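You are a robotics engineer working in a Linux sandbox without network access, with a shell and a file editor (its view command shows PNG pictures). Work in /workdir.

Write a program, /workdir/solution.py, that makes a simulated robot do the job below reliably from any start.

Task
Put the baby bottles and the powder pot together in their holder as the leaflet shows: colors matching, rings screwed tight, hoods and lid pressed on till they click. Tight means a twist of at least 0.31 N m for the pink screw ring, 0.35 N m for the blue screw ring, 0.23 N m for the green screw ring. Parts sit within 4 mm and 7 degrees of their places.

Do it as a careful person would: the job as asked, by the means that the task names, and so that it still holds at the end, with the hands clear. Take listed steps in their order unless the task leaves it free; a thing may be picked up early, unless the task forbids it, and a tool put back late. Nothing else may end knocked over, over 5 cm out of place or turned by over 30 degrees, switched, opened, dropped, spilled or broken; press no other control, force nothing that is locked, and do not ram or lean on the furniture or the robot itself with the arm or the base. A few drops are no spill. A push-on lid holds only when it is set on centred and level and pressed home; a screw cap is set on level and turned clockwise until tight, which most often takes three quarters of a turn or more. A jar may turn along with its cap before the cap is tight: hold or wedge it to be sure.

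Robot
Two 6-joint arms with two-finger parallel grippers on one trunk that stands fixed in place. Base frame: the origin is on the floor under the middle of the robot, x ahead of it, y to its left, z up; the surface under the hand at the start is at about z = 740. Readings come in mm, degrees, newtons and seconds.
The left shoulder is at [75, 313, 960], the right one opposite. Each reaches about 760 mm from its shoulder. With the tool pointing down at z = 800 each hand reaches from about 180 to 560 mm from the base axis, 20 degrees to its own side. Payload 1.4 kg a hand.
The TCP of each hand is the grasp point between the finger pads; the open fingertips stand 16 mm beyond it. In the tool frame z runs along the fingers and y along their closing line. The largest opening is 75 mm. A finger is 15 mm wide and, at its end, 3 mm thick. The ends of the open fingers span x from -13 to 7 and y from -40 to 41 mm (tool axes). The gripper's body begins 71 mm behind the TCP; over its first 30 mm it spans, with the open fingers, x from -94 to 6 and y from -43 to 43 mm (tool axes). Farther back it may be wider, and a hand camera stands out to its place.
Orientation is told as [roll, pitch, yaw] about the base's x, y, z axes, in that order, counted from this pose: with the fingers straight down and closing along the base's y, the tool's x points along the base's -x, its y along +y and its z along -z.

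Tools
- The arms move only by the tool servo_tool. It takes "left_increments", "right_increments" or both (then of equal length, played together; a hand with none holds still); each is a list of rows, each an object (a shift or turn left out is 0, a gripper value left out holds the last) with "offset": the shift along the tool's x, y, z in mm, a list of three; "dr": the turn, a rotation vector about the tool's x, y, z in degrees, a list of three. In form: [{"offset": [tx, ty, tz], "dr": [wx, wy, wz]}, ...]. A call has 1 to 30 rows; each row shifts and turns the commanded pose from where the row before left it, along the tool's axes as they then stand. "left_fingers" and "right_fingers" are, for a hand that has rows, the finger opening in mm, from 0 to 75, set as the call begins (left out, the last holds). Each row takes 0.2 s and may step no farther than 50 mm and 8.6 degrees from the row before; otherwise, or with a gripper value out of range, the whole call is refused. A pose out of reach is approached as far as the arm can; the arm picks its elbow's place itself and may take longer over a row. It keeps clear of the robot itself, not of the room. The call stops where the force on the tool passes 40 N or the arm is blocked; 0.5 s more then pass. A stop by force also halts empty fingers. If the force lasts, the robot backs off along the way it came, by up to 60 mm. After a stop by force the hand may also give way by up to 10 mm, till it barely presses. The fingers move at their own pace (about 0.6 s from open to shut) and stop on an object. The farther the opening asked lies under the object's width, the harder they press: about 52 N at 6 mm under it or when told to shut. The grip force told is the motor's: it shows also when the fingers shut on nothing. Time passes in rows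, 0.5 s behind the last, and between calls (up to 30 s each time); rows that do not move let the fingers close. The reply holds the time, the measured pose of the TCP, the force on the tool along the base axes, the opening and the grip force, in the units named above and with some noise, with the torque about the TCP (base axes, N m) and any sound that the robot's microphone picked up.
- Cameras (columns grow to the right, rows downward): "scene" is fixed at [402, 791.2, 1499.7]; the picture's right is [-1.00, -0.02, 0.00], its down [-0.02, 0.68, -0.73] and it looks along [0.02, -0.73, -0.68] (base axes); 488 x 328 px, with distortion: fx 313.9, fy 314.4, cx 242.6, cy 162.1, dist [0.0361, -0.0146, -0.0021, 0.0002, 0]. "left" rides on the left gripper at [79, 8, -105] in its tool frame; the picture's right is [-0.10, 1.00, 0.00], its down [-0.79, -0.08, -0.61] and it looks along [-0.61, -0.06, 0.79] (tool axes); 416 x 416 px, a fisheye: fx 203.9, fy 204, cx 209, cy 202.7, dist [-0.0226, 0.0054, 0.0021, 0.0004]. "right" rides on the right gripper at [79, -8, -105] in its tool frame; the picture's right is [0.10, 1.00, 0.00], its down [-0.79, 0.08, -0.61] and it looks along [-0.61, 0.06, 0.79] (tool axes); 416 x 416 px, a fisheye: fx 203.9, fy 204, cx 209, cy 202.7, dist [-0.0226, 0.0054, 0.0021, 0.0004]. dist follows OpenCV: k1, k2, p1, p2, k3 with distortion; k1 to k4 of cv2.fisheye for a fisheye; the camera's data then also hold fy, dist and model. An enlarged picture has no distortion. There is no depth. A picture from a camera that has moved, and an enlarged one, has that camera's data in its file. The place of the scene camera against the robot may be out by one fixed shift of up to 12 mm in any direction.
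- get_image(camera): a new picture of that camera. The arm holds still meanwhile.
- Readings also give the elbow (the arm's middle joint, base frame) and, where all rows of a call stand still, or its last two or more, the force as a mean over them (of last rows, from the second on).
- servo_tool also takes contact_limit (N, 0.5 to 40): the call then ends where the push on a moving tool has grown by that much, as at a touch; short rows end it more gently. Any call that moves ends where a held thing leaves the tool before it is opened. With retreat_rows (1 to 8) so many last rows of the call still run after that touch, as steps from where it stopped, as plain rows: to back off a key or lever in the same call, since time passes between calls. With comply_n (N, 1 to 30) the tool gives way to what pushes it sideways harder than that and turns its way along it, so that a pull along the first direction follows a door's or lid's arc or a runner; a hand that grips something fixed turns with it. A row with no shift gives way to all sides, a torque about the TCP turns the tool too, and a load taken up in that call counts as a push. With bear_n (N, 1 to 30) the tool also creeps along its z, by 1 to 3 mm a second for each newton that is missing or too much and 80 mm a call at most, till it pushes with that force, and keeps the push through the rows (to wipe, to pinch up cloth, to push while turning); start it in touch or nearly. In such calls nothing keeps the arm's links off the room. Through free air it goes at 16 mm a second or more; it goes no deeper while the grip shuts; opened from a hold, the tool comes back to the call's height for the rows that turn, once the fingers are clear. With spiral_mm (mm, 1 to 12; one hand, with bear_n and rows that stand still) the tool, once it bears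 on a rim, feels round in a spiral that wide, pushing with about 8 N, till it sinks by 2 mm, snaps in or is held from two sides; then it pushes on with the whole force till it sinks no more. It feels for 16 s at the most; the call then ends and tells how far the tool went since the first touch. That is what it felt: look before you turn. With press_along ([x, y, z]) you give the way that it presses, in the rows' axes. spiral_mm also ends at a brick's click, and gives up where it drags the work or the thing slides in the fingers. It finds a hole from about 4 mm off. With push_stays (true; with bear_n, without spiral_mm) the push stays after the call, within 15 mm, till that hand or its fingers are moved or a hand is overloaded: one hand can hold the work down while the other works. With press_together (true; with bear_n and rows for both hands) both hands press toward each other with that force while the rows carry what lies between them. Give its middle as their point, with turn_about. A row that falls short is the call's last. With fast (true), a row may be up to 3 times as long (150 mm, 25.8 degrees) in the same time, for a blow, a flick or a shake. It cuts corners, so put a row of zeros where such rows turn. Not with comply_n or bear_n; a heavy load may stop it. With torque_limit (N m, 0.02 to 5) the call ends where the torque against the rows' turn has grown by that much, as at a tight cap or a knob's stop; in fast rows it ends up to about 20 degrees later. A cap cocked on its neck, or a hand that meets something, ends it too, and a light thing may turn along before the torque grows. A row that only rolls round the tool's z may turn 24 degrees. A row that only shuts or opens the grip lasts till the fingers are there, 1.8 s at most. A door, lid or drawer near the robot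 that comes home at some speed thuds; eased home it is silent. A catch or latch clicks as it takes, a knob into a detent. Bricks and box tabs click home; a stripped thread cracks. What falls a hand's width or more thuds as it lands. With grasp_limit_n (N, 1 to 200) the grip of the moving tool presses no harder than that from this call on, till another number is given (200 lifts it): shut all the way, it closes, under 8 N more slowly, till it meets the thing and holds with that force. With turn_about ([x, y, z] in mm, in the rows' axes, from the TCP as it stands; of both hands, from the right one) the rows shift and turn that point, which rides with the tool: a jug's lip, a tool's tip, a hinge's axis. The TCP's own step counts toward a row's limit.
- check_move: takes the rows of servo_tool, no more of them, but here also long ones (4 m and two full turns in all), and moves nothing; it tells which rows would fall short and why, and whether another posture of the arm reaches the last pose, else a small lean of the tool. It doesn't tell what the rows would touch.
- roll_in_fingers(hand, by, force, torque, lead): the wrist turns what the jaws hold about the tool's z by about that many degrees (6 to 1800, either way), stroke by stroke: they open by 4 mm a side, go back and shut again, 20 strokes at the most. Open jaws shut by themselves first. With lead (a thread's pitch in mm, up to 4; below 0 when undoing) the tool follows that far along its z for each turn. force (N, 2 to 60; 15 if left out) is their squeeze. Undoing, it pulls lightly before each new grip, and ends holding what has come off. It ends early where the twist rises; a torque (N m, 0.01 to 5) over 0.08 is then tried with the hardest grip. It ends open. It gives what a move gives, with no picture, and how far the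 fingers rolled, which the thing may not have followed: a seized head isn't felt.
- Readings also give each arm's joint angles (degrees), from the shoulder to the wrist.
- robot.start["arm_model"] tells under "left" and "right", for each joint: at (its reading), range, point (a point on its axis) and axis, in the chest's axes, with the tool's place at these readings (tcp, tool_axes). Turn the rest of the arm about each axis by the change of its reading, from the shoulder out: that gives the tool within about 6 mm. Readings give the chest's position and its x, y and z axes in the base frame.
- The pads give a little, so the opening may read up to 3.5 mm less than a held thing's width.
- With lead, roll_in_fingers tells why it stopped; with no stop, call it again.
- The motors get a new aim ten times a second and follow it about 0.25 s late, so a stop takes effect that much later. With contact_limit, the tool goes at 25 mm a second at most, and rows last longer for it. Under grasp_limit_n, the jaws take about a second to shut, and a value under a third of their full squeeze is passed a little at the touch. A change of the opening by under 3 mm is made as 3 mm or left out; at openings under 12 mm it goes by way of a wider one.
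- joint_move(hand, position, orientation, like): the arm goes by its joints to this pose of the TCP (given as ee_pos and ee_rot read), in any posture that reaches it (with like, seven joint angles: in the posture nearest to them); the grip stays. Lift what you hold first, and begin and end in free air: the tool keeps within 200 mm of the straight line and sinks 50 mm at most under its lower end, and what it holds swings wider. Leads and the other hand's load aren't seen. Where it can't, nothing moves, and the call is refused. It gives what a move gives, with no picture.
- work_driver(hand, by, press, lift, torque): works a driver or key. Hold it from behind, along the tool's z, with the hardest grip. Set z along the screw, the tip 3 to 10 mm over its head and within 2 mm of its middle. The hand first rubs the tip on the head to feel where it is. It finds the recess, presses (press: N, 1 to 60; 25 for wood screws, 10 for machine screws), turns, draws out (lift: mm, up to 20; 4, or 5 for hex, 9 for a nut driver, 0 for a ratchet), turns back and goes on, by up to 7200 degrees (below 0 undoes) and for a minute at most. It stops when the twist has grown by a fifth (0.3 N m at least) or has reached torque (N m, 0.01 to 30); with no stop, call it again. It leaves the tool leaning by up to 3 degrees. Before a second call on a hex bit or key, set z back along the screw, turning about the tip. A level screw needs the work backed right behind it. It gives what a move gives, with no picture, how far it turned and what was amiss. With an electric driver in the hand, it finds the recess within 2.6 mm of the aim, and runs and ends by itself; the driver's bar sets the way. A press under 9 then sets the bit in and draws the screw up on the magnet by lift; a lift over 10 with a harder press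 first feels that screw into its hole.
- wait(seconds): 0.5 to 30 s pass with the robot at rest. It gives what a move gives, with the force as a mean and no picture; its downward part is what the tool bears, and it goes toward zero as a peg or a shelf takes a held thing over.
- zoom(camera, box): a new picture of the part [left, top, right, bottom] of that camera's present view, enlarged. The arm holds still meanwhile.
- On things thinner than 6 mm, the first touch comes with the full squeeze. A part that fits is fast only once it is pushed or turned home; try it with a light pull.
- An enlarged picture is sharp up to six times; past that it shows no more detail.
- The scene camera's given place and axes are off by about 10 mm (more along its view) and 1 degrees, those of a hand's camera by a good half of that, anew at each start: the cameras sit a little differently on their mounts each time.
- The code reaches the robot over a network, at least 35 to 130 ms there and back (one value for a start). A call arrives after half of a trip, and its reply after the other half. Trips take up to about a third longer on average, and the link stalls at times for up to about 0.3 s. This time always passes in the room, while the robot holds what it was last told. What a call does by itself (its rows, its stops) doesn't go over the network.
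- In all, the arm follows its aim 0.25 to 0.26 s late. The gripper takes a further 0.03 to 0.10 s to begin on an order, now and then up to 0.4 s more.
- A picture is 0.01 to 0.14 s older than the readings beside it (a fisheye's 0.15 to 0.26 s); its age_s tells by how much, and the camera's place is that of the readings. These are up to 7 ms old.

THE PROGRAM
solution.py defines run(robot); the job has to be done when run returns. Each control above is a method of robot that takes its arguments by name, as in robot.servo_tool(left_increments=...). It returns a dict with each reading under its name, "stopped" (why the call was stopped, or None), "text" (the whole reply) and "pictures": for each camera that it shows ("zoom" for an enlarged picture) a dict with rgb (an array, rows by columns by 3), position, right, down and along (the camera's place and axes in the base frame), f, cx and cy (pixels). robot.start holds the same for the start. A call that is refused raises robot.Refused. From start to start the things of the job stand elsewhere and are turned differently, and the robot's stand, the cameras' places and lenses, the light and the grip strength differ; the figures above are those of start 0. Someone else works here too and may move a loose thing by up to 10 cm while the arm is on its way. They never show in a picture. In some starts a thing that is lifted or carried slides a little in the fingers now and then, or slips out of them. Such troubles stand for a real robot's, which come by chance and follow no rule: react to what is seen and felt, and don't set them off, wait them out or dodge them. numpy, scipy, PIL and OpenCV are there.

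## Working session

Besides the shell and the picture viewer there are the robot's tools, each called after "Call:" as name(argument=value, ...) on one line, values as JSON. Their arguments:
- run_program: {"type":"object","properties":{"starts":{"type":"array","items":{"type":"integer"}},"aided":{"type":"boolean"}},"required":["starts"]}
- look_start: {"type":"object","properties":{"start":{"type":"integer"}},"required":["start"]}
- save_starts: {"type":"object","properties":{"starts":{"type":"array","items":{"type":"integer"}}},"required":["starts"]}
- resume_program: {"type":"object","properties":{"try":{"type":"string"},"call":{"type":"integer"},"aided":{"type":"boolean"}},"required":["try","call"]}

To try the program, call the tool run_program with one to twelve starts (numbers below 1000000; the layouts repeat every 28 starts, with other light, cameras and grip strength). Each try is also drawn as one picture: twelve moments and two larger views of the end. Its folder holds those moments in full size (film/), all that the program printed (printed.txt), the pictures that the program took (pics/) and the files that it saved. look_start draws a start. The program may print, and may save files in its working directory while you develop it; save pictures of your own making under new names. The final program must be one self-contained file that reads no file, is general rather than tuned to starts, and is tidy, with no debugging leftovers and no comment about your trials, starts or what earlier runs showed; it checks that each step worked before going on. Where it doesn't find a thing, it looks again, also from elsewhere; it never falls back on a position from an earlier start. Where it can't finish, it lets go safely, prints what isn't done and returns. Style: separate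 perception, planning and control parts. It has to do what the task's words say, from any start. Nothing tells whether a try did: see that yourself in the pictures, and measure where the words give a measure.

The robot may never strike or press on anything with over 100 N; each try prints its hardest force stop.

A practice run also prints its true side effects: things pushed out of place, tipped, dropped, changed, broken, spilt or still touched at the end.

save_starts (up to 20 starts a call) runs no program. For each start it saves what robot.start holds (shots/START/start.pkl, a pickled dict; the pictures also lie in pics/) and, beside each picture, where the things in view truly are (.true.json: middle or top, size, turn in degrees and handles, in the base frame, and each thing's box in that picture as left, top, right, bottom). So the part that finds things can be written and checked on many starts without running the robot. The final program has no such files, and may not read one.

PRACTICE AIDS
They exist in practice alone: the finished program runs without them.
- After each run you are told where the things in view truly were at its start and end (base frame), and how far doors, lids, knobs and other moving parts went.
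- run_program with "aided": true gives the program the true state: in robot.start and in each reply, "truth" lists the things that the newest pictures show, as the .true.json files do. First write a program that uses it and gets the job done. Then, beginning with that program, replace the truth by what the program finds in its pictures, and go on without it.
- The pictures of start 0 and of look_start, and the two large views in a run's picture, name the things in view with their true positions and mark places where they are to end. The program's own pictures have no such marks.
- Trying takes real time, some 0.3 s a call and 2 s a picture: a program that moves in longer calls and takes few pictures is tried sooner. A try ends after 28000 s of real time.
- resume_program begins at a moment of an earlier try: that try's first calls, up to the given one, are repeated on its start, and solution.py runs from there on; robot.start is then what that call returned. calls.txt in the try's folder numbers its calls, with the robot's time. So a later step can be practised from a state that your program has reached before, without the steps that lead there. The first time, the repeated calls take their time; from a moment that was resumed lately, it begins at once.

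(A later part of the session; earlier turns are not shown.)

```bash
cd /workdir; grep -E "FAR|DESC|judge" runs/062_start*/log.txt | cut -c1-260 | head -60
```

```text
runs/062_start123/log.txt:  79.5 #43    ~ judge pic23 Sight 0.90 blue ring@[ 794.2 -273.1  765. ]/0 d[-2.2  0.1  1. ] [blue screw ring [781.0, -265.0, 751.0] yaw 176.0 tilt 0 z[740.0, 761.0]]
runs/062_start123/log.txt:  89.7 #46    ~ judge pic25 Sight 0.92 blue ring@[ 791.2 -271.   764.1]/0 d[-3.   2.1 -0.9] [blue screw ring [781.0, -265.0, 751.0] yaw 176.0 tilt 0 z[740.0, 761.0]]
runs/062_start123/log.txt:  99.4 #52    DESC [ 2.  -1.6  4.5] q3 38 droop [-0.   1.3  0.5  0.3 -0.   0. ] calls 6 grace 2.5
runs/062_start123/log.txt:  99.4 #53    ~ judge pic26 Sight 0.87 blue ring@[ 789.7 -269.4  760.2]/0 d[-1.5  1.6 -3.9] [blue screw ring [781.0, -265.0, 751.0] yaw 176.0 tilt 0 z[740.0, 761.0]]
runs/062_start123/log.txt:  99.4 #53    FAR open pic26 Sight 0.87 blue ring@[ 789.7 -269.4  760.2]/0 foot in tool [28.   3.8 24.9] planned [24.   1.9 24. ] w 58.1 q [ 1.3 80.5 38.4 -2.4 84.6  1.1]
runs/062_start123/log.txt: 104.1 #55    ~ judge pic27 Sight 0.91 blue ring@[ 789.2 -269.5  759.6]/0 d[-2.   1.4 -4.5] [blue screw ring [781.0, -265.0, 751.0] yaw 176.0 tilt 0 z[740.0, 761.0]]
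runs/062_start123/log.txt: 104.1 #55    FAR shut pic27 Sight 0.91 blue ring@[ 789.2 -269.5  759.6]/0 foot in tool [28.1  3.7 25.1] planned [23.3  2.  24.4] w 0.0 q [ 1.3 80.3 38.9 -2.7 84.5  1.1]
runs/062_start123/log.txt: 113.9 #61    ~ judge pic29 Sight 0.91 blue ring@[ 794.4 -273.4  767.1]/0 d[-0.5  0.   6.4] [blue screw ring [781.0, -265.0, 751.0] yaw 176.0 tilt 0 z[740.0, 761.0]]
runs/062_start123/log.txt: 122.9 #66    DESC [-0.5 -2.2 -1.9] q3 19 droop [ 0.   0.4 -0.5  0.3  0.   0. ] calls 5 grace 0.0
runs/062_start123/log.txt: 122.9 #67    ~ judge pic30 Sight 0.80 blue ring@[ 796.8 -273.1  765.2]/0 d[ 2.4  0.3 -1.9] [blue screw ring [781.0, -265.0, 751.0] yaw 176.0 tilt 0 z[740.0, 761.0]]
runs/062_start123/log.txt: 122.9 #67    ~ judge pic30 Sight 0.80 blue ring@[ 796.8 -273.1  765.2]/0 d[-0. -0. -0.] [blue screw ring [781.0, -265.0, 751.0] yaw 176.0 tilt 0 z[740.0, 761.0]]
runs/062_start123/log.txt: 122.9 #67    ~ judge pic30 Sight 0.80 blue ring@[ 796.8 -273.1  765.2]/0 d[8.8 2.4 0.3] [blue screw ring [781.0, -265.0, 751.0] yaw 176.0 tilt 0 z[740.0, 761.0]]
runs/062_start123/log.txt: 122.9 #67    ~ judge pic30 Sight 0.81 blue ring@[ 796.8 -273.1  765.2]/0 d[17.6  4.8  0.6] [blue screw ring [781.0, -265.0, 751.0] yaw 176.0 tilt 0 z[740.0, 761.0]]
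runs/062_start123/log.txt: 122.9 #67    ~ judge pic30 Sight 0.79 blue ring@[ 796.8 -273.1  765.2]/0 d[-8.8 -2.4 -0.3] [blue screw ring [781.0, -265.0, 751.0] yaw 176.0 tilt 0 z[740.0, 761.0]]
runs/062_start123/log.txt: 122.9 #67    FAR open pic30 Sight 0.80 blue ring@[ 796.8 -273.1  765.2]/0 foot in tool [16.5  1.9 27.1] planned [16.2  2.  24. ] w 58.3 q [ 1.2 89.  19.  12.  84.6  0.6]
runs/062_start123/log.txt: 125.8 #69    ~ judge pic31 Sight 0.83 blue ring@[ 795.8 -274.3  767.5]/0 d[ 1.4 -0.9  0.4] [blue screw ring [780.0, -265.0, 753.0] yaw 176.0 tilt 0 z[742.0, 764.0]]
runs/062_start123/log.txt: 125.8 #69    FAR shut pic31 Sight 0.83 blue ring@[ 795.8 -274.3  767.5]/0 foot in tool [16.6 -0.1 25.1] planned [17.5  1.  24.3] w 43.5 q [ 1.3 89.1 18.5 12.3 84.8  0.6]
runs/062_start67/log.txt:  79.2 #43    ~ judge pic23 Sight 0.92 blue ring@[ 791.5 -269.4  762.3]/0 d[-2.5  0.2  0.3] [blue screw ring [781.0, -265.0, 751.0] yaw 176.0 tilt 0 z[740.0, 761.0]]
runs/062_start67/log.txt:  84.1 #46    ~ judge pic25 Sight 0.92 blue ring@[ 793.9 -272.   763.4]/0 d[-1.7  0.1  0.6] [blue screw ring [781.0, -265.0, 751.0] yaw 176.0 tilt 0 z[740.0, 761.0]]
runs/062_start67/log.txt:  88.5 #48    DESC [ 0.1  1.7 -0.6] q3 26 droop [-0.   0.2 -0.5  0.3  0.1 -0.1] calls 2 grace 0.0
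runs/062_start67/log.txt:  88.5 #49    ~ judge pic26 Sight 0.80 blue ring@[ 795.7 -271.5  763.2]/0 d[ 1.8  0.5 -0.2] [blue screw ring [781.0, -265.0, 751.0] yaw 176.0 tilt 0 z[740.0, 761.0]]
runs/062_start67/log.txt:  88.5 #49    FAR open pic26 Sight 0.80 blue ring@[ 795.7 -271.5  763.2]/0 foot in tool [17.3 -1.4 25.3] planned [18.1 -1.6 23.7] w 58.5 q [ 1.3 86.1 25.5  7.8 84.8  0.3]
runs/062_start67/log.txt:  91.4 #51    ~ judge pic27 Sight 0.82 blue ring@[ 795.4 -270.   763.4]/0 d[ 1.5  2.  -0. ] [blue screw ring [781.0, -263.0, 751.0] yaw 176.0 tilt 0 z[740.0, 762.0]]
runs/062_start67/log.txt:  91.4 #51    FAR shut pic27 Sight 0.82 blue ring@[ 795.4 -270.   763.4]/0 foot in tool [19.5  0.3 24.5] planned [20.5 -1.5 22.9] w 43.7 q [ 1.4 86.1 25.7  7.2 84.9  0.3]
runs/062_start95/log.txt:  78.7 #43    ~ judge pic23 Sight 0.95 blue ring@[ 791.6 -270.   762.5]/0 d[-3.9 -0.6 -2.6] [blue screw ring [781.0, -265.0, 751.0] yaw 176.0 tilt 0 z[740.0, 761.0]]
runs/062_start95/log.txt:  83.7 #46    ~ judge pic25 Sight 0.93 blue ring@[ 794.3 -272.3  762.8]/0 d[ 2.8 -2.3  0.4] [blue screw ring [781.0, -265.0, 751.0] yaw 176.0 tilt 0 z[740.0, 761.0]]
runs/062_start95/log.txt:  87.7 #48    DESC [ 0.  -0.2 -0.8] q3 24 droop [ 0.1  0.9 -0.8  0.3  0.1  0. ] calls 2 grace 0.0
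runs/062_start95/log.txt:  87.7 #49    ~ judge pic26 Sight 0.83 blue ring@[ 794.9 -272.9  762.5]/0 d[ 0.6 -0.7 -0.3] [blue screw ring [781.0, -265.0, 751.0] yaw 176.0 tilt 0 z[740.0, 761.0]]
runs/062_start95/log.txt:  87.7 #49    FAR open pic26 Sight 0.83 blue ring@[ 794.9 -272.9  762.5]/0 foot in tool [17.7 -0.5 24.5] planned [17.7  0.2 23.9] w 58.2 q [ 1.4 86.8 24.2  8.3 84.7  0.7]
runs/062_start95/log.txt:  90.4 #51    ~ judge pic27 Sight 0.85 blue ring@[ 795.1 -272.   762.6]/0 d[ 0.8  0.3 -0.3] [blue screw ring [781.0, -264.0, 751.0] yaw 176.0 tilt 0 z[740.0, 762.0]]
runs/062_start95/log.txt:  90.4 #51    FAR shut pic27 Sight 0.85 blue ring@[ 795.1 -272.   762.6]/0 foot in tool [18.1  0.5 24.2] planned [18.3  0.4 23.4] w 43.7 q [ 1.4 87.1 23.8  8.3 84.7  0.7]
```

```bash
cd /workdir; cat src/i_control.py
```

```text
# =============================================================================
# Control
# =============================================================================

FELL_SHORT = "it fell short"
IDLE = np.zeros((3, 3))


def read_pose(reply, hand):
    rotation = Rotation.from_euler("xyz", reply[hand + "_ee_rot"], degrees=True).as_matrix()
    return pose(reply[hand + "_ee_pos"], rotation @ DOWN)


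def read_joints(reply, hand):
    """The joint angles, sharpened by the finer reading of the TCP."""
    q = np.delete(np.array(reply[hand + "_joint angles"], float), 2)
    told, reckoned = read_pose(reply, hand), forward(hand, q)
    miss = np.r_[told[:3, 3] - reckoned[:3, 3], turn_vector(told[:3, :3] @ reckoned[:3, :3].T)]
    weight = 1 / np.array([0.1, 0.1, 0.1, 0.07, 0.07, 0.07])
    slope = weight[:, None] * jacobian(hand, q)
    return q + np.linalg.solve(slope.T @ slope + np.eye(6) / 0.06 ** 2, slope.T @ (weight * miss))


def steps_between(poses):
    """The steps from pose to pose, cut up where they are too long for a row."""
    steps = []
    for step in inverse(poses[:-1]) @ poses[1:]:
        count = int(max(length(step[:3, 3]) / 49.0, length(turn_vector(step[:3, :3])) / 8.5)) + 1
        marks = blend(pose(), step, np.linspace(0, 1, count + 1))
        steps += list(inverse(marks[:-1]) @ marks[1:])
    return steps


class Arm:
    """One arm with its readings. Its joints trail their aims by friction, droop, and give under the tool's effort.

    All three are made up for here. An effort is a point in tool axes, a force exerted there, and a torque.
    """

    def __init__(self, body, hand):
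        self.body, self.hand = body, hand
        picture = body.reply["pictures"][hand]
        self.lens = Lens(picture)
        self.model = ArmModel(hand, inverse(read_pose(body.reply, hand)) @ camera_pose(picture))
        self.q, self.command = read_joints(body.reply, hand), None
        self.slack, self.way, self.droop = np.zeros((3, 6))
        self.effort = IDLE
        self.trail = np.array([0.25, 0.7, 0.4, 0.55, 0.45, 0.5])

    @property
    def tool(self):
        return self.model.tool(self.q, self.slack)

    @property
    def opening(self):
        return self.reading("gripper_width")

    @property
    def aim(self):
        """The joint angles that the motors are now told to hold."""
        q = inverse_kinematics(self.hand, self.command)
        return np.where(np.isnan(q), self.q, q)

    def reading(self, name):
        return self.body.reply[f"{self.hand}_{name}"]

    def torques(self, q):
        return joint_torques(self.hand, q, *self.effort)

    def note(self, way):
        q = read_joints(self.body.reply, self.hand) - FLEX * self.torques(self.q)
        self.slack = np.where(way != 0, way, np.clip(self.slack + (q - self.q) / 0.3, -1, 1))
        self.q = q

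    def lag(self, most):
        """How much more than expected the joints that have last moved lag behind their aims.

        That tells nothing under an effort, or with the elbow nearly straight.
        """
        surprise = np.clip(self.aim - self.q - self.droop - self.trail * self.way, -most, most)
        return surprise * (self.way != 0) * (self.effort is IDLE and self.aim[2] > 22)

    def learn(self):
        surprise = self.lag(0.8)
        self.droop = self.droop + 0.15 * surprise
        self.trail = np.clip(self.trail + 0.15 * surprise * self.way, 0.1, 1.3)

    def adapt(self, most=1.2):
        """Fits the droop to the present posture and load; for an arm that has come to rest in free air."""
        if self.command is not None:
            self.droop = np.clip(self.droop + self.lag(most), -2.2, 2.2)

    def relax(self):
        """Ends the tool's effort. After a stop the commanded pose is not known; it is set to the measured one then."""
        if self.command is not None and self.effort is not IDLE:
            self.body.exert({self.hand: IDLE})
        if self.command is None:
            self.command, self.way, self.effort = read_pose(self.body.reply, self.hand), np.zeros(6), IDLE
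            with suppress(Mishap):   # it is refused close to the other hand
                self.body.call("joint_move", hand=self.hand, position=self.reading("ee_pos"),
                               orientation=self.reading("ee_rot"), like=self.reading("joint angles"))

    def exerting(self, effort):
        """The steps of the commanded pose that change the tool's effort where it stands."""
        if self.command is None:
            self.relax()
        before, self.effort = self.torques(self.q), effort
        aims = self.aim + np.linspace(0, 1, 5)[:, None] * GIVE * (self.torques(self.q) - before)
        aims = np.clip(aims[1:], JOINT_MIN, JOINT_MAX)
        return steps_between(np.concatenate([self.command[None], forward(self.hand, aims)]))

    def steps(self, route, speed, pushing):
        """The steps of the commanded pose that lead the joints along a route; notes the way that each last moves."""
        if self.command is None or not pushing:
            self.relax()
        path = paced(self.hand, np.vstack([self.q, route]), speed)
        ways, way, turning = [], np.zeros(6), self.q.copy()
        for q in path:
            moved = (np.abs(q - turning) > 0.12) | ((q - turning) * way > 0)
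            way = np.where(moved, np.sign(q - turning), way)
            turning = np.where(moved, q, turning)
            ways.append(way)
        aims = path + self.droop + self.trail * np.array(ways) + GIVE * self.torques(path)
        aims, self.way = np.clip(aims, JOINT_MIN, JOINT_MAX), way
        return steps_between(np.concatenate([self.command[None], forward(self.hand, aims)]))

    def move(self, route, speed=40.0, **options):
        """Follows a route; a soft part that gives way in the grip stops the arm as if lost, so it goes on then."""
        for _ in range(3):
            stopped = self.body.move({self.hand: route}, speed, **options)
            if "left the tool" not in (stopped or ""):
                break
            route = route[min(length(np.array(route) - self.q).argmin() + 1, len(route) - 1):]
        return stopped

    def line(self, *tools, speed=22.0, **options):
        """Moves the tool straight from pose to pose; tells why it stopped, if it did."""
        ends = [self.tool, *tools]
        path = self.model.nearest(np.concatenate([blend(a, b, np.linspace(0.2, 1, 5)) for a, b in zip(ends, tools)]))
        reached = joint_room(path) > -2
        if not reached[-1]:
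            raise Mishap("it is out of reach")
        return self.move(path[reached], speed, **options)

    def centre(self, point, target, within):
        """Brings a point in tool axes over a target with the wrist's joints, which have the least friction."""
        before = np.inf
        for _ in range(4):
            miss = (target - apply(self.tool, point))[:2]
            if not within < length(miss) < before + 0.7:
                break
            before = length(miss)
            self.relax()
            slope = jacobian(self.hand, self.q, apply(forward(self.hand, self.q), point))[:2, 3:5]
            change = np.clip(np.linalg.solve(slope.T @ slope + 0.2 * np.eye(2), slope.T @ miss), -1.5, 1.5)
            resting, change = self.aim - self.trail * self.way, np.r_[0, 0, 0, change, 0]
            self.way = way = np.sign(change) * (np.abs(change) > 0.1)
            goal = np.where(way != 0, self.q + change + self.droop + self.trail * way, resting)
            run_up = goal - way * (2 * self.trail + 0.9)
            commands = forward(self.hand, np.array([self.aim, run_up, run_up, (run_up + goal) / 2, goal, goal]))
            self.body.play({self.hand: steps_between(commands)}, {self.hand: way})

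    def hold(self, rows, **options):
        return self.body.play({self.hand: rows * [pose()]}, **options)

    def open(self, width):
        self.relax()
        self.hold(2, **{self.hand + "_fingers": float(width)})

    def shut(self, handling):
        for _ in range(2):
            if not self.hold(6, grasp_limit_n=handling.force, **{self.hand + "_fingers": handling.least}):
                break

    def holds(self, handling):
        """Whether there is something between the shut fingers; a light grip that does not show is read again."""
        if self.reading("grasp_force") < 1:
            self.body.call("wait", seconds=0.5)
        return self.reading("grasp_force") > 0.5 and self.opening > 0.5 * handling.width

    def grip(self, handling):
        """Shuts the fingers; tells if they have what they are meant to. If not, they are opened again."""
        self.shut(handling)
        if self.holds(handling) and abs(self.opening - handling.width) < handling.give:
            return True
        self.open(handling.opening)
        return False

    def push(self, point, force):
        """Pushes straight down at a point in tool axes, which has to be in touch; tells why it stopped, if it did."""
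        return self.body.exert({self.hand: (point, -force * Z, 0.0)})

    def bear_down(self, depth):
        """Lowers the tool that far or till something holds it up, and leaves it resting there."""
        self.line(shifted(self.tool, -depth * Z), speed=5.0, rest=2)
        self.command = None
        self.relax()

    def feel_round(self):
        """Lets the tool, which bears on a rim, seek the opening in a spiral."""
        self.hold(4, bear_n=8, press_along=(-self.tool[2, :3]).tolist(), spiral_mm=4)
        self.command = None

    def picture(self):
        return Picture(self.body.call("get_image", camera=self.hand)["pictures"][self.hand], self)

    def enlarged(self, region):
        return self.body.call("zoom", camera=self.hand, box=region)["pictures"]["zoom"]

    def close_up(self, parts, margin, floor=0.0):
        return Picture(self.enlarged(framing(self.lens, self.tool @ self.model.mount, parts, margin, floor)), self)


class Body:
    """The robot's controls, with the state of both arms kept up to date. sounds is all that it has heard."""

    def __init__(self, robot):
        self.robot, self.reply, self.sounds = robot, robot.start, []
        self.arms = {hand: Arm(self, hand) for hand in SIDE}

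    def call(self, control, ways=None, **arguments):
        try:
            reply = getattr(self.robot, control)(**arguments)
        except self.robot.Refused as refusal:
            raise Mishap(f"a call was refused ({refusal})") from refusal
        if reply.get("heard"):
            self.sounds.append(str(reply["heard"]))
        if "left_ee_pos" in reply:
            self.reply = reply
            for hand, arm in self.arms.items():
                arm.note((ways or {}).get(hand, np.zeros(6)))
        return reply

    def play(self, steps, ways=None, **options):
        """Plays a list of steps for each moving hand; tells why it stopped, if it did."""
        count = max(len(own) for own in steps.values())
        for first in range(0, count, 30):
            chunks = {hand: [*own, *count * [pose()]][first:min(first + 30, count)] for hand, own in steps.items()}
            rows = {hand + "_increments": [{"offset": step[:3, 3].tolist(), "dr": turn_vector(step[:3, :3]).tolist()}
                                           for step in chunk] for hand, chunk in chunks.items()}
            stopped = self.call("servo_tool", ways, **rows, **options)["stopped"]
            for hand, chunk in chunks.items():
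                arm = self.arms[hand]
                known = arm.command is not None and not stopped
                arm.command = np.linalg.multi_dot([arm.command, *chunk]) if known else None
            if stopped:
                return stopped
        return None

    def exert(self, efforts):
        """Changes the effort of each given hand; tells why it stopped, if it did."""
        return self.play({hand: self.arms[hand].exerting(effort) + 2 * [pose()] for hand, effort in efforts.items()})

    def move(self, routes, speed=40.0, rest=0, pushing=False, **options):
        """Moves each hand through its list of joint angles and rests some rows; tells why it stopped, if it did."""
        steps = {hand: self.arms[hand].steps(route, speed, pushing) + rest * [pose()] for hand, route in routes.items()}
        stopped = self.play(steps, {hand: self.arms[hand].way for hand in routes}, **options)
        for hand in () if stopped else routes:
            arm = self.arms[hand]
            wanted, there = forward(hand, routes[hand][-1]), forward(hand, arm.q)
            if np.abs(arm.q - routes[hand][-1]).max() > 3.5 and not pushing:
                arm.command, arm.droop = None, arm.droop / 2
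            else:
                arm.learn()
            miss = (there - wanted)[:3, 3] * [1.0, 1.0, 0.4]   # a load makes the arm sag
            if length(miss) > 26 or length(turn_vector(wanted[:3, :3].T @ there[:3, :3])) > 7 + 5 * pushing:
                arm.command, stopped = None, FELL_SHORT
        return stopped
```

```bash
cd /workdir; sed -n 1,340p src/j_job.py
```

```text
# =============================================================================
# The job
# =============================================================================

# Where a hand looks from in a survey: its bearing and reach from the arm's base, its height, lean and roll.
SURVEY = ((0, 260, 1000, 8, 0), (20, 250, 1000, 8, 70), (35, 300, 1015, 14, 0), (22, 470, 1025, 24, -70),
          (15, 470, 1025, 24, 80), (0, 460, 1025, 20, 0), (-15, 470, 1025, 24, -80), (-22, 470, 1025, 24, 70),
          (-35, 300, 1015, 14, 0), (-20, 250, 1000, 8, -70))
FINGER_REGION = [95, 115, 325, 345]
TIGHT = {"pink": 0.31, "blue": 0.35, "green": 0.23}
RING_PUSH = 18.0   # a ring binds unless it is pushed onto its bottle
THREAD = 860.0   # how far a ring is turned to be sure that it is down
SQUEEZE = 19.0   # how far it is then turned against the steadied bottle, with the teat's rim giving way
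PUSH_ON = ("hood", "lid")
BARE = ("well", "bottle", "pot")   # tops that are best located together with their well
ATTEMPTS = 5
MOST_STEPS = 110
SETBACKS = (Mishap, ArithmeticError, LookupError, ValueError)   # a fit or a plan may also break down on its data


def survey_joints(hand, bearing, reach, height, lean, roll):
    position = flat(arm_base(hand)) + reach * direction(bearing) + height * Z
    return inverse_kinematics(hand, pose(position, tool_rotation(bearing, lean) @ about(2, roll)))


def parking_pose(hand):
    return pose([230.0, 470.0 * SIDE[hand], 1000.0], tool_rotation(35.0 * SIDE[hand], 0.0))


def attempt(action, *arguments):
    try:
        action(*arguments)
    except SETBACKS as setback:
        print(f"{action.__name__.replace('_', ' ')}: {setback}")


class Job:
    """Takes the leaflet's steps one by one, and looks at or feels the outcome of each.

    fast holds the feeders that are tight and the hoods and lid that have clicked. unsure is set when things
    may lie elsewhere than is known; doubted are parts that may no longer be on their stacks.
    """

    def __init__(self, robot):
        self.body = Body(robot)
        self.arms = self.body.arms
        self.parts, self.doubted, self.fast = [], [], set()
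        self.planner = self.hold = None
        self.failures, self.hops = Counter(), Counter()
        self.surveys, self.unsure, self.holder_set = 0, False, False

    @property
    def missing(self):
        return lacking(self.parts, self.planner.stacks if self.planner else STACKS)

    # ----- Looking -----

    def fit_cameras(self):
        """Finds how the cameras sit on the hands, from pictures of the fingers."""
        self.body.move({hand: [survey_joints(hand, *SURVEY[0])] for hand in SIDE})
        shots = {hand: [] for hand in SIDE}
        for opening in (WIDEST, 24.0):
            self.body.play(dict.fromkeys(SIDE, 3 * [pose()]), left_fingers=opening, right_fingers=opening)
            for hand, arm in self.arms.items():
                shots[hand].append((arm.enlarged(FINGER_REGION), arm.opening))
        for hand, arm in self.arms.items():
            arm.model.mount = fit_mount(arm.model.mount, shots[hand])

    def survey(self):
        """Wide pictures of the whole table, from other places each time."""
        pictures, swing, way = [], 5.0 * (self.surveys % 3 - 3 * (self.surveys % 3 == 2)), (-1) ** self.surveys
        self.surveys += 1
        for bearing, reach, height, lean, roll in SURVEY:
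            routes = {hand: [survey_joints(hand, bearing + swing, reach, height, lean, way * roll)] for hand in SIDE}
            if self.body.move(routes, left_fingers=4, right_fingers=4) not in (None, FELL_SHORT):
                raise Mishap("an arm was stopped while looking round")
            pictures += [arm.picture() for arm in self.arms.values()]
        return pictures

    def take_stock(self):
        pictures = [Picture(self.body.reply["pictures"][hand], arm) for hand, arm in self.arms.items()]
        self.fit_cameras()
        for picture in pictures:
            picture.locate()
        while self.missing and self.surveys < 2 or not self.parts and self.surveys < 4:
            pictures += self.survey()
            found = take_stock(pictures)
            self.parts[:] = found if any(part.kind == "well" for part in found) else []
        if not self.parts:
            raise Mishap("the holder was not found")
        for part in self.parts:
            part.pose = grounded(part)
        models = {hand: arm.model for hand, arm in self.arms.items()}
        self.planner = Planner(models, Room(pictures, self.parts), self.parts)

    def look_round(self):
        """Looks over the whole table again for parts that have moved or fallen."""
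        for arm in self.arms.values():
            self.park(arm)
        pictures = self.survey()
        for picture in pictures:
            review(picture, self.parts, [])
        unseen = [part for part in self.parts if (part.loose or part in self.doubted)
                  and len(cross_check(pictures, [part], self.planner.others(part))) < 2]
        self.parts[:] = [part for part in self.parts if not (part.loose and part in unseen)]
        known = [part for part in self.parts if part not in unseen]
        for part in seek(pictures, lacking(known, self.planner.stacks), known, True):
            if any(length(flat(p.centre - part.centre)) < 20 for p in unseen if not p.loose):
                continue
            if (part.kind, part.colour) not in self.missing:
                self.parts.remove([p for p in unseen if p.name == part.name and p in self.parts][0])
            self.parts.append(part.at(grounded(part)))
        self.unsure, self.doubted = False, []

    def glance(self, arm):
        """Follows what has moved within the hand's view; tells how far the holder has."""
        carried = self.carried()
        before = np.array([well.foot for well in self.planner.wells])
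        review(arm.picture(), self.parts, carried)
        moved = length(np.array([well.foot for well in self.planner.wells]) - before).max()
        self.holder_set &= moved < 30
        return moved

    def carried(self):
        """The parts in the hand, with their poses brought up to date."""
        if self.hold is None:
            return []
        load = self.planner.moving_with(self.hold.part)
        shift_all(load, self.arms[self.hold.hand].tool @ self.hold.inside @ inverse(self.hold.part.pose))
        return load

    def look_at(self, arm, part):
        """The part as it is seen from close by."""
        sighting = fit_loose(arm.close_up([part], 16), part, self.planner.others(part))
        if sighting.score < 0.35:
            self.unsure = True
            raise Mishap("it is not where it was seen before")
        return sighting.part

    def look_at_held(self, arm):
        hold = self.hold
        self.carried()
        found, score = fit_held(arm.close_up([hold.part], 12), hold.part, self.planner.others(hold.part))
        if score > 0.3:
            hold.inside = inverse(arm.tool) @ found.pose

    def look_at_stack(self, arm, stack):
        """Where a stack's foot would be under its top, as that is seen from close by; None if it is not seen."""
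        self.carried()
        bare = stack[-1].kind in BARE
        shown = stack if bare else stack[1:]
        picture, others = arm.close_up(shown, 12), self.planner.others(*shown)
        fit = fit_parts(picture, shown, 10.0, (10, 10, 2.0), 0.0 if bare else (1.5, 1.5, 0), others)
        top = shown[-1].at(fit.motion @ shown[-1].pose)
        there = fit.quality > 0.25 and (bare or overlap(picture, top, others) > 0.3)
        return stack[0].foot + top.centre - shown[-1].centre if there else None

    def look_at_seat(self, arm, well, seat):
        """The seat's place as it is seen from just over it, in one picture with the held part."""
        hold, stack = self.hold, self.planner.stack(well)
        self.carried()
        offset = seat - hold.part.seated(well).foot - hold.handling.early * Z
        stack = stack if stack[-1].kind in BARE else stack[1:]
        shown = [part.at(shifted(part.pose, offset)) for part in stack]
        picture = arm.close_up([hold.part, *shown], 8, seat[2] - 55)
        others = self.planner.others(*stack, hold.part)
        found, score = fit_held(picture, hold.part, others + shown)
        if score > 0.5:
            hold.inside = inverse(arm.tool) @ found.pose
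        for search, spread, least in ((7.0, 4, 0.45), (20.0, 12, 0.52)):
            fit = fit_parts(picture, shown, search, (spread, spread, 2.0), 0.0, others + self.carried())
            shift = apply(fit.motion, seat) - seat
            if fit.quality > least and length(flat(shift)) < search and abs(shift[2]) < 5:
                return seat + shift
        return seat

    def doubt(self, stack):
        self.unsure, self.doubted = True, stack[1:]
        return Mishap(f"the {stack[-1].name} is not where it was seen before")

    # ----- Moving -----

    def park(self, arm):
        if length((arm.tool - parking_pose(arm.hand))[:3, 3]) > 25:
            self.follow(arm, parking_pose(arm.hand), arm.opening)

    def travel(self, arm, tool, opening=None):
        """Takes the tool through the air to a pose, with the other arm out of the way."""
        for other in self.arms.values():
            if other is not arm:
                self.park(other)
        self.follow(arm, tool, opening)

    def follow(self, arm, tool, opening):
        hold = self.hold if self.hold and self.hold.hand == arm.hand else None
        obstacles = self.planner.others(*self.carried()) if hold else self.parts
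        level = hold and hold.part.kind != "vent" and min(hold.part.axis[2], (tool @ hold.inside)[2, 2]) > 0.9
        upright = hold.inside[:3, 2] if level else None
        goal = arm.model.nearest(tool)
        if joint_room(goal) < -2:
            raise Mishap("it is out of reach")
        route = self.planner.route(arm.hand, arm.q, goal, max(opening or 0, arm.opening), obstacles,
                                   hold.skin if hold else np.zeros((0, 3)), upright)
        fingers = {} if hold else {arm.hand + "_fingers": float(np.clip(opening, 0, WIDEST))}
        self.check(arm, arm.move(route, 30.0 if hold else 42.0, **fingers))

    def check(self, arm, stopped=None):
        """Makes sure that a move has met nothing and that the hand still holds what it held."""
        if self.hold and self.hold.hand == arm.hand and not arm.holds(self.hold.handling):
            self.carried()
            self.hold.part.pose = self.hold.origin
            self.hold, self.unsure = None, True
            raise Mishap("it slipped out of the fingers")
        if stopped:
            self.unsure = True
            raise Mishap(f"the {arm.hand} arm was stopped")

    def rise(self, arm, height, **options):
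        """Takes the tool straight up or down, as far as the arm reaches."""
        tools = shifted(arm.tool, np.linspace(0, height, 6)[:, None] * Z)
        reached = np.flatnonzero(joint_room(arm.model.nearest(tools)) > -1)
        if len(reached) and reached[-1]:
            stopped = arm.line(tools[reached[-1]], **options)
            self.check(arm, None if options else stopped)
            if height > 0:
                arm.adapt(2.5)

    def descend(self, arm, tool, height):
        """Lowers the open hand to a pose, with a halt at which the arm's droop is felt."""
        self.check(arm, arm.line(shifted(tool, 0.7 * height * Z), shifted(tool, 14 * Z), speed=14.0, rest=2))
        for within in (2.5, 2.8, 3.2, 4.0, 5.5):
            arm.adapt()
            self.check(arm, arm.line(tool, speed=7.0, rest=2))
            if abs(arm.tool[2, 3] - tool[2, 3]) < within and arm.q[2] > 46:
                arm.centre(np.zeros(3), tool[:3, 3], 1.8)
            if np.abs(arm.tool - tool)[:3, 3].max() < within:
                return
        raise Mishap("the hand does not get to it")

    def release(self, arm, height):
        opening = self.hold.handling.opening
        self.hold = None
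        arm.open(opening)
        self.rise(arm, height)

    # ----- Taking and setting down -----

    def take(self, arm, carry):
        """Grips a part and lifts it. Tells False, with nothing touched, if things have moved since the plan."""
        part, handling, height = carry.part, carry.handling, approach_height(carry.part)
        planned = part.frame @ carry.grasp
        self.travel(arm, shifted(planned, height * Z), handling.opening)
        self.glance(arm)
        if length((part.frame @ carry.grasp - planned)[:3, 3]) > 30:
            return False
        seen = self.look_at(arm, part)
        shift_all(self.planner.moving_with(part), grounded(seen) @ inverse(part.pose))
        if not self.planner.still_fits(carry):
            return False
        tool = seen.frame @ carry.grasp
        self.descend(arm, tool, height)
        place = self.rest_on_rim(arm, seen.frame, 11.0) if handling is HANDLING["teat"] else seen.frame
        if not arm.grip(handling):
            self.rise(arm, height)
            raise Mishap("the fingers did not get hold of it")
        inside = inverse(arm.tool) @ place
        inside = shifted(inside, -(inverse(arm.tool) @ tool)[1, 3] * Y)
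        self.hold, part.well = Hold(arm.hand, part, handling, inside, inside, part.pose), None
        self.rise(arm, height)
        return True

    @staticmethod
    def rest_on_rim(arm, place, depth):
        """Slides the fingers loosely down a teat till their tips bear on its rim; tells the teat's pose then."""
        arm.open(SHAPES["teat"].soft + 1)
        arm.bear_down(depth)
        tips = apply(arm.tool, np.array(box([-7.5, 7.5], [0], [FINGERTIP])))
        return shifted(place, (tips[:, 2].min() - TEAT_RIM - place[2, 3]) * Z)

    def lay_down(self, arm, end):
        """Puts what the hand holds on the table."""
        hold = self.hold
        self.check(arm, arm.line(shifted(end, 25 * Z), shifted(end, 2.5 * Z), speed=12.0))
        if hold.handling.force > 24:
            arm.push(hold.foot, 5)
        rest = hold.part.at(arm.tool @ hold.inside)
        rest.pose = shifted(rest.frame, (TABLE - rest.at(rest.frame).skin[:, 2].min()) * Z)
        shift_all(self.carried(), rest.pose @ inverse(hold.part.pose))
        self.release(arm, approach_height(rest))

    def relay(self, arm, goal):
        """Brings what the hand holds to a resting place."""
        for look in (True, False):
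            end = self.planner.stance(self.hold, goal, arm.tool)
            if end is None:
                raise Mishap("there is no room to put it down")
            if look:
                self.travel(arm, shifted(end, 45 * Z))
                self.glance(arm)
                if goal.kind != "well":
                    self.look_at_held(arm)
        self.travel(arm, shifted(end, 40 * Z))
        self.lay_down(arm, end)

    def seat_stance(self, arm, well):
        end = self.planner.stance(self.hold, self.hold.part.seated(well), arm.tool)
        if end is None:
            raise Mishap("its place can't be reached")
        return end

    def sight_seat(self, arm, well):
        """Looks at the held part and at its stack; tells the tool's pose at the seat."""
        hold, stack, tried = self.hold, self.planner.stack(well), []
        for _ in range(4):
            hover = shifted(self.seat_stance(arm, well), hold.handling.lift * Z)
            tried.append(self.planner.viewpoint(hold, hover, stack[-1], tried))
            self.travel(arm, tried[-1])
            if self.glance(arm) > 25:
                continue
            self.look_at_held(arm)
            if hold.part.kind == "teat" and abs(hold.foot[0]) > 7.5:
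                raise Mishap("it sits at the edge of the fingers")
            foot = self.look_at_stack(arm, stack)
            if foot is not None:
                return shifted(self.seat_stance(arm, well), foot - well.foot)
        raise self.doubt(stack)

    def close_in(self, arm, well, end):
        """Brings the held part from high over its seat to just over it, by sight; tells the seat's place."""
        hold, handling = self.hold, self.hold.handling
        seat = apply(end, hold.foot)
        self.travel(arm, shifted(end, handling.lift * Z))
        seat = np.r_[self.look_at_seat(arm, well, seat)[:2], seat[2]]
        for _ in range(3):
            over = shifted(end, seat - apply(end, hold.foot))
            tools = [shifted(over, height * Z) for height in (arm.tool[2, 3] - over[2, 3], handling.gate)]
            self.check(arm, arm.line(*tools, speed=10.0, rest=2))
            arm.adapt(0.8)
```

```bash
cd /workdir; sed -n 340,670p src/j_job.py
```

```text
            arm.adapt(0.8)
            before, seat = seat, self.look_at_seat(arm, well, seat)
            if length(flat(seat - before)) < 4.5:
                break
        return seat

    def lower_on(self, arm, well, end, aside):
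        """Lowers the held part onto its seat, or that far aside of it; tells the seat's place and if it is down."""
        hold, kind = self.hold, self.hold.part.kind
        seat = self.close_in(arm, well, end)
        point = apply(hold.inside, hold.part.shape.centre * (kind == "vent"))
        aside = aside * unit(flat(arm.tool[:3, 0]))
        arm.centre(point, seat + aside, 0.7)
        if kind == "teat":
            seat = self.look_at_seat(arm, well, seat)
            arm.centre(point, seat + aside, 0.7)
            if length(flat(seat + aside - apply(arm.tool, hold.foot))) > 2.6:   # it would be tipped off the knob
                return seat, False
        self.check(arm, arm.line(shifted(arm.tool, (seat - apply(arm.tool, hold.foot))[2] * Z), speed=6.0, rest=1))
        if kind == "teat":
            return seat, self.slide_on(arm, seat)
        if kind == "vent":
            self.look_at_held(arm)
        else:
            self.check(arm, arm.push(hold.foot, 5))
            if not self.is_down(arm, seat):
                arm.feel_round()
                self.check(arm)
        return seat, self.is_down(arm, seat)

    def is_down(self, arm, seat):
        there = arm.tool @ self.hold.inside
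        return there[2, 3] - seat[2] < self.hold.handling.leeway and angle_between(there[:3, 2], Z) < 12

    def slide_on(self, arm, seat):
        """Pushes a teat down by its rim, as it fits the vent's knob only while it is round.

        Tells if it is on the knob; it sits low then, and can't be squeezed flat. If not, the fingers have it again.
        """
        hold, place = self.hold, arm.tool @ self.hold.inside
        place = self.rest_on_rim(arm, place, place[2, 3] - seat[2] + hold.handling.early + 3)
        arm.shut(hold.handling)
        self.check(arm)
        hold.inside = inverse(arm.tool) @ place
        return place[2, 3] < seat[2] - 2.5 or arm.opening > hold.handling.width + 1.2

    def clicked(self, heard):
        """Whether there has been a click since that many sounds were heard."""
        return any("snap" in sound or "click" in sound for sound in self.body.sounds[heard:])

    def press(self, arm, point, heard):
        """Presses down ever harder at a point in tool axes, till there is a click; tells if there was one."""
        first = apply(arm.tool, point)
        for force in (11, 17, 22, 27, 32):
            strayed = length((apply(arm.tool, point) - first) * [1.0, 1.0, 0.5]) > 8
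            if self.clicked(heard) or strayed or arm.push(point, force):
                break
        arm.relax()
        return self.clicked(heard)

    def seat(self, arm, well):
        """Sets what the hand holds in its place, and presses it home if it is a hood or the lid."""
        part, lift, heard = self.hold.part, self.hold.handling.lift, len(self.body.sounds)
        for aside in (0.0, 0.0, 2.0, -2.0):
            seat, down = self.lower_on(arm, well, self.sight_seat(arm, well), aside)
            if down or part.kind in PUSH_ON and self.clicked(heard):
                break
            self.rise(arm, lift)
        else:
            raise Mishap("it does not go into its place")
        if part.kind in PUSH_ON and self.press(arm, self.hold.foot, heard):
            self.fast.add(part)
        part.pose, part.well = part.seated(well).pose, well
        self.release(arm, max(lift, 50.0))
        if part.kind not in PUSH_ON or part not in self.fast:
            self.inspect(arm, part, seat - HANDLING[part.kind].early * (part.kind != "ring") * Z)

    def inspect(self, arm, part, seat):
        """Makes sure that a part sits on its seat; one that does not counts as loose again."""
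        expected = part.at(pose(seat))
        found, score = fit_seated(arm.close_up([expected], 16), expected, self.planner.others(part))
        miss = (found.centre - expected.centre) / (2.0 if part.kind == "vent" else 1.0)
        askew = angle_between(found.axis, Z) > (16 if part.kind == "vent" else 8)
        high = miss[2] > HANDLING[part.kind].leeway + 2 and part.kind not in ("ring", "teat")
        if score > 0.35 and length(flat(miss)) < 10 and not high and not askew:
            return
        self.hops[part] += 1
        part.pose, part.well = shifted(found.pose, flat(part.foot - seat)), None
        self.unsure |= score < 0.35
        raise Mishap("it does not sit right")

    def carry(self, carry):
        arm = self.arms[carry.hand]
        if not self.take(arm, carry):
            self.failures[carry.part.name] += 0.4
        elif carry.goal.well:
            self.seat(arm, carry.goal.well)
        else:
            self.hops[carry.part] += 1
            self.relay(arm, carry.goal)
            self.holder_set |= carry.part.kind == "well"

    # ----- Screwing and pressing -----

    def screw(self, arm, stroke):
        """One stroke: grips the ring and turns it under a push."""
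        handling = HANDLING["ring"]
        if not arm.grip(handling):
            raise Mishap("the fingers did not get hold of it")
        self.check(arm, arm.push(handling.depth * Z, RING_PUSH))
        self.check(arm, arm.move(arm.model.joints(stroke[1:]), 47.0, pushing=True))
        arm.open(handling.opening)

    def screw_down(self, ring):
        """Turns a ring till the bottle turns along in its well; from then on the stack is one feeder."""
        hand, stroke = self.planner.somehow(self.planner.stroke, ring)
        arm, handling, stack = self.arms[hand], HANDLING["ring"], self.planner.stack(ring.well)
        self.travel(arm, shifted(stroke[0], handling.lift * Z), handling.opening)
        if self.glance(arm) > 20:
            return
        seen, score = fit_tilted(arm.close_up([ring], 12), ring.at(shifted(ring.pose, 4 * Z)),
                                 self.planner.others(ring), 10.0, (10, 10, 3), 0.0)
        if score < 0.35:
            raise self.doubt(stack)
        stroke = shifted(self.planner.stroke(ring, [hand])[1], flat(seen.foot - ring.foot))
        self.travel(arm, shifted(stroke[0], handling.lift * Z), handling.opening)
        self.descend(arm, stroke[0], handling.lift)
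        for count in range(int(np.ceil(THREAD / (10 * len(stroke) - 10)))):
            if count:
                self.check(arm, arm.move(arm.model.joints(stroke[::-1]), 47.0))
            self.screw(arm, stroke)
        self.rise(arm, handling.lift)
        self.parts[:] = self.planner.others(*stack[1:]) + [Part("feeder", ring.colour, pose()).seated(ring.well)]
        self.planner.stacks[ring.colour] = ("feeder", "hood")

    def steady(self, helper, grip):
        """The second hand looks at the feeder that the first one holds, and grips its body."""
        feeder, = self.carried()
        self.check(helper, helper.line(grip @ pose(-60 * Z), speed=20.0))
        seen, score = fit_tilted(helper.close_up([feeder], 12), feeder, self.planner.others(feeder), 14.0, 8, 2.0)
        if score < 0.3:
            raise Mishap("the second hand does not see it")
        grip = shifted(grip, apply(seen.pose, STEADYING.height * Z) - apply(grip, STEADYING.depth * Z))
        self.check(helper, helper.line(grip @ pose(-40 * Z), grip, speed=10.0))
        helper.centre(np.zeros(3), grip[:3, 3], 1.8)
        if not helper.grip(STEADYING):
            raise Mishap("the second hand did not get hold of it")

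    def twist(self, arm, helper):
        """Turns the ring of a steadied feeder well past the torque asked for; tells if it got there.

        The joints' friction adds to the torque read at the ring and takes from that read at the bottle.
        """
        feeder, = self.carried()
        axis, centre, tight = feeder.axis, feeder.centre, TIGHT[feeder.colour]
        efforts = {own.hand: (apply(inverse(own.tool), centre), way * RING_PUSH * axis, way * (2 * tight + 0.1) * axis)
                   for own, way in ((arm, -1), (helper, 1))}
        firsts, turns, idle, most = (arm.tool, helper.tool), np.zeros(2), 0.0, 0.0
        self.check(arm, self.body.exert(efforts))
        for _ in range(int(TWIST / 4)):
            step = np.clip(idle + SQUEEZE + 2 - np.ptp(turns), 3, 6)
            goal = turned(firsts[0], turn(-min(turns[0] + step, TWIST) * axis), centre)
            self.check(arm, arm.line(goal, speed=12.0, rest=2, pushing=True))
            turns = np.array([turn_vector(first[:3, :3] @ own.tool[:3, :3].T) @ axis
                              for own, first in zip((arm, helper), firsts)])
            felt = np.subtract(arm.reading("ft_torque"), helper.reading("ft_torque")) @ axis / 2
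            most = max(most, felt)
            idle = np.ptp(turns) if most < 0.2 else idle
            if np.ptp(turns) - idle > SQUEEZE + 7 * (most < 1.5 * tight + 0.1) or felt > 1.1:
                break
        return most > 1.35 * tight + 0.08

    def tighten(self, feeder):
        """Lifts a feeder out of its well, tightens its ring between both hands and puts it back."""
        well, carry = feeder.well, self.planner.somehow(self.planner.lifting, feeder)
        arm, helper = self.arms[carry.hand], self.arms[OTHER[carry.hand]]
        if carry.part is not feeder:
            return self.carry(carry)
        if not self.take(arm, carry):
            raise Mishap("it has moved")
        self.look_at_held(arm)
        tool, grip = self.planner.meeting(self.hold)
        self.travel(arm, tool)
        self.look_at_held(arm)
        self.follow(helper, grip @ pose(-STAND_OFF * Z), WIDEST)
        try:
            self.steady(helper, grip)
            if self.twist(arm, helper):
                self.fast.add(feeder)
        finally:
            self.body.exert({arm.hand: IDLE, helper.hand: IDLE})
            helper.open(WIDEST)
            helper.line(helper.tool @ pose(-45 * Z), grip @ pose(-STAND_OFF * Z), speed=20.0)
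        self.seat(arm, well)
        if feeder not in self.fast:
            raise Mishap("it does not get tight")

    def press_home(self, part):
        """Presses on the top of a hood or lid that has not clicked yet; if that fails, it is to be set on anew."""
        hand, tool = self.planner.touch(part)
        arm, heard = self.arms[hand], len(self.body.sounds)
        self.travel(arm, shifted(tool, 40 * Z), 0.0)
        if self.glance(arm) > 20:
            return
        seat = self.look_at_stack(arm, [part.well, part])
        if seat is None:
            raise self.doubt([part.well, part])
        tool = shifted(self.planner.touch(part)[1], flat(seat - part.well.foot))
        self.check(arm, arm.line(tool, speed=10.0))
        clicked = self.press(arm, FINGERTIP * Z, heard)
        self.rise(arm, 40.0)
        if not clicked:
            part.well = None
            raise Mishap("it does not click")
        self.fast.add(part)

    # ----- The steps in their order -----

    def done(self, part):
        return not part.loose and (part in self.fast or part.kind not in PUSH_ON + ("ring", "feeder"))

    def next_part(self):
        """The first part in the leaflet's order that is not done and whose stack is ready for it."""
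        ready = []
        for part in self.parts:
            if self.done(part) or self.failures[part.name] >= ATTEMPTS * (2 if part.kind in ("vent", "teat") else 1):
                continue
            well = part.well or self.planner.well_for(part)
            below = [p for p in self.planner.stack(well)[1:] if p is not part and self.done(p)]
            if len(below) == self.planner.stacks[well.colour].index(part.kind):
                ready.append(part)
        return min(ready, default=None,
                   key=lambda p: (STEPS.index(p.kind), p.loose, -self.hops[p], strain(p.centre).min()))

    def prepare(self):
        """The carry that has to come before the holder is filled, if there is one."""
        if any(part.well for part in self.parts) or self.failures["holder"] >= ATTEMPTS:
            self.planner.site = self.planner.wells
            return None
        carry = None if self.holder_set else self.planner.somehow(self.planner.holder_carry)
        if carry is None:
            self.holder_set, self.planner.site = True, self.planner.wells
        return carry or self.planner.somehow(self.planner.rescue)

    def step(self):
        """Takes the next step; tells False when there is none left."""
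        name, carry, self.planner.grace = "holder", None, 0.0
        for arm in self.arms.values():
            arm.command = None
        try:
            if self.unsure:
                self.look_round()
            carry = self.prepare()
            if carry is None:
                part = self.next_part()
                if part is None:
                    self.unsure = bool(self.missing) and self.surveys < 6
                    return self.unsure
                name = part.name
                if not part.loose:
                    {"ring": self.screw_down, "feeder": self.tighten}.get(part.kind, self.press_home)(part)
                    return True
                carry = self.planner.somehow(self.planner.next_carry, part, self.hops[part])
            self.carry(carry)
        except SETBACKS as setback:
            print(f"{name}: {setback}")
            self.failures[name] += 1
            self.planner.failed += [carry] if carry else []
            self.let_go()
        return True

    def put_away(self, arm):
        end = self.planner.refuge(self.hold, arm.tool)
        if end is None:
            raise Mishap("there is no room to put it down")
        self.travel(arm, shifted(end, 40 * Z))
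        self.lay_down(arm, end)

    def put_aside(self, arm):
        """Takes what the hand holds, as it hangs there, over a free place and lowers it."""
        self.carried()
        for ways in itertools.islice(self.planner.resting_places(self.hold.part), 40):
            tool = shifted(arm.tool, flat(ways[0].centre - self.hold.part.centre)) if ways else None
            if ways and joint_room(arm.model.joints(tool)) > 5:
                self.travel(arm, tool)
                break
        self.put_down_here(arm)

    def put_down_here(self, arm):
        """Lowers what the hand holds till it touches something."""
        self.rise(arm, TABLE - min(part.skin[:, 2].min() for part in self.carried()), contact_limit=8)
        self.unsure = True
        self.release(arm, 60.0)

    def withdraw(self, arm):
        self.hold = None
        if arm.tool[2, 3] < TABLE + 190:
            if arm.reading("grasp_force") > 2:
                arm.open(min(arm.opening + 14, WIDEST))
            self.rise(arm, 55.0)

    def let_go(self):
        """Puts down whatever a hand holds and takes the hands clear of the parts."""
        for remedy in (self.put_away, self.put_aside, self.put_down_here):
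            if self.hold:
                attempt(remedy, self.arms[self.hold.hand])
        for arm in self.arms.values():
            attempt(self.withdraw, arm)

    def assemble(self):
        self.take_stock()
        for _ in range(MOST_STEPS):
            if not self.step():
                break
        for arm in self.arms.values():
            attempt(self.park, arm)

    def report(self):
        undone = [f"{colour} {kind} (not found)" for kind, colour in self.missing]
        undone += [part.name for part in self.parts if not self.done(part)]
        print("Not done: " + ", ".join(undone) if undone else "All parts are in their places, tight and clicked.")


def run(robot):
    job = Job(robot)
    attempt(job.assemble)
    job.report()
```

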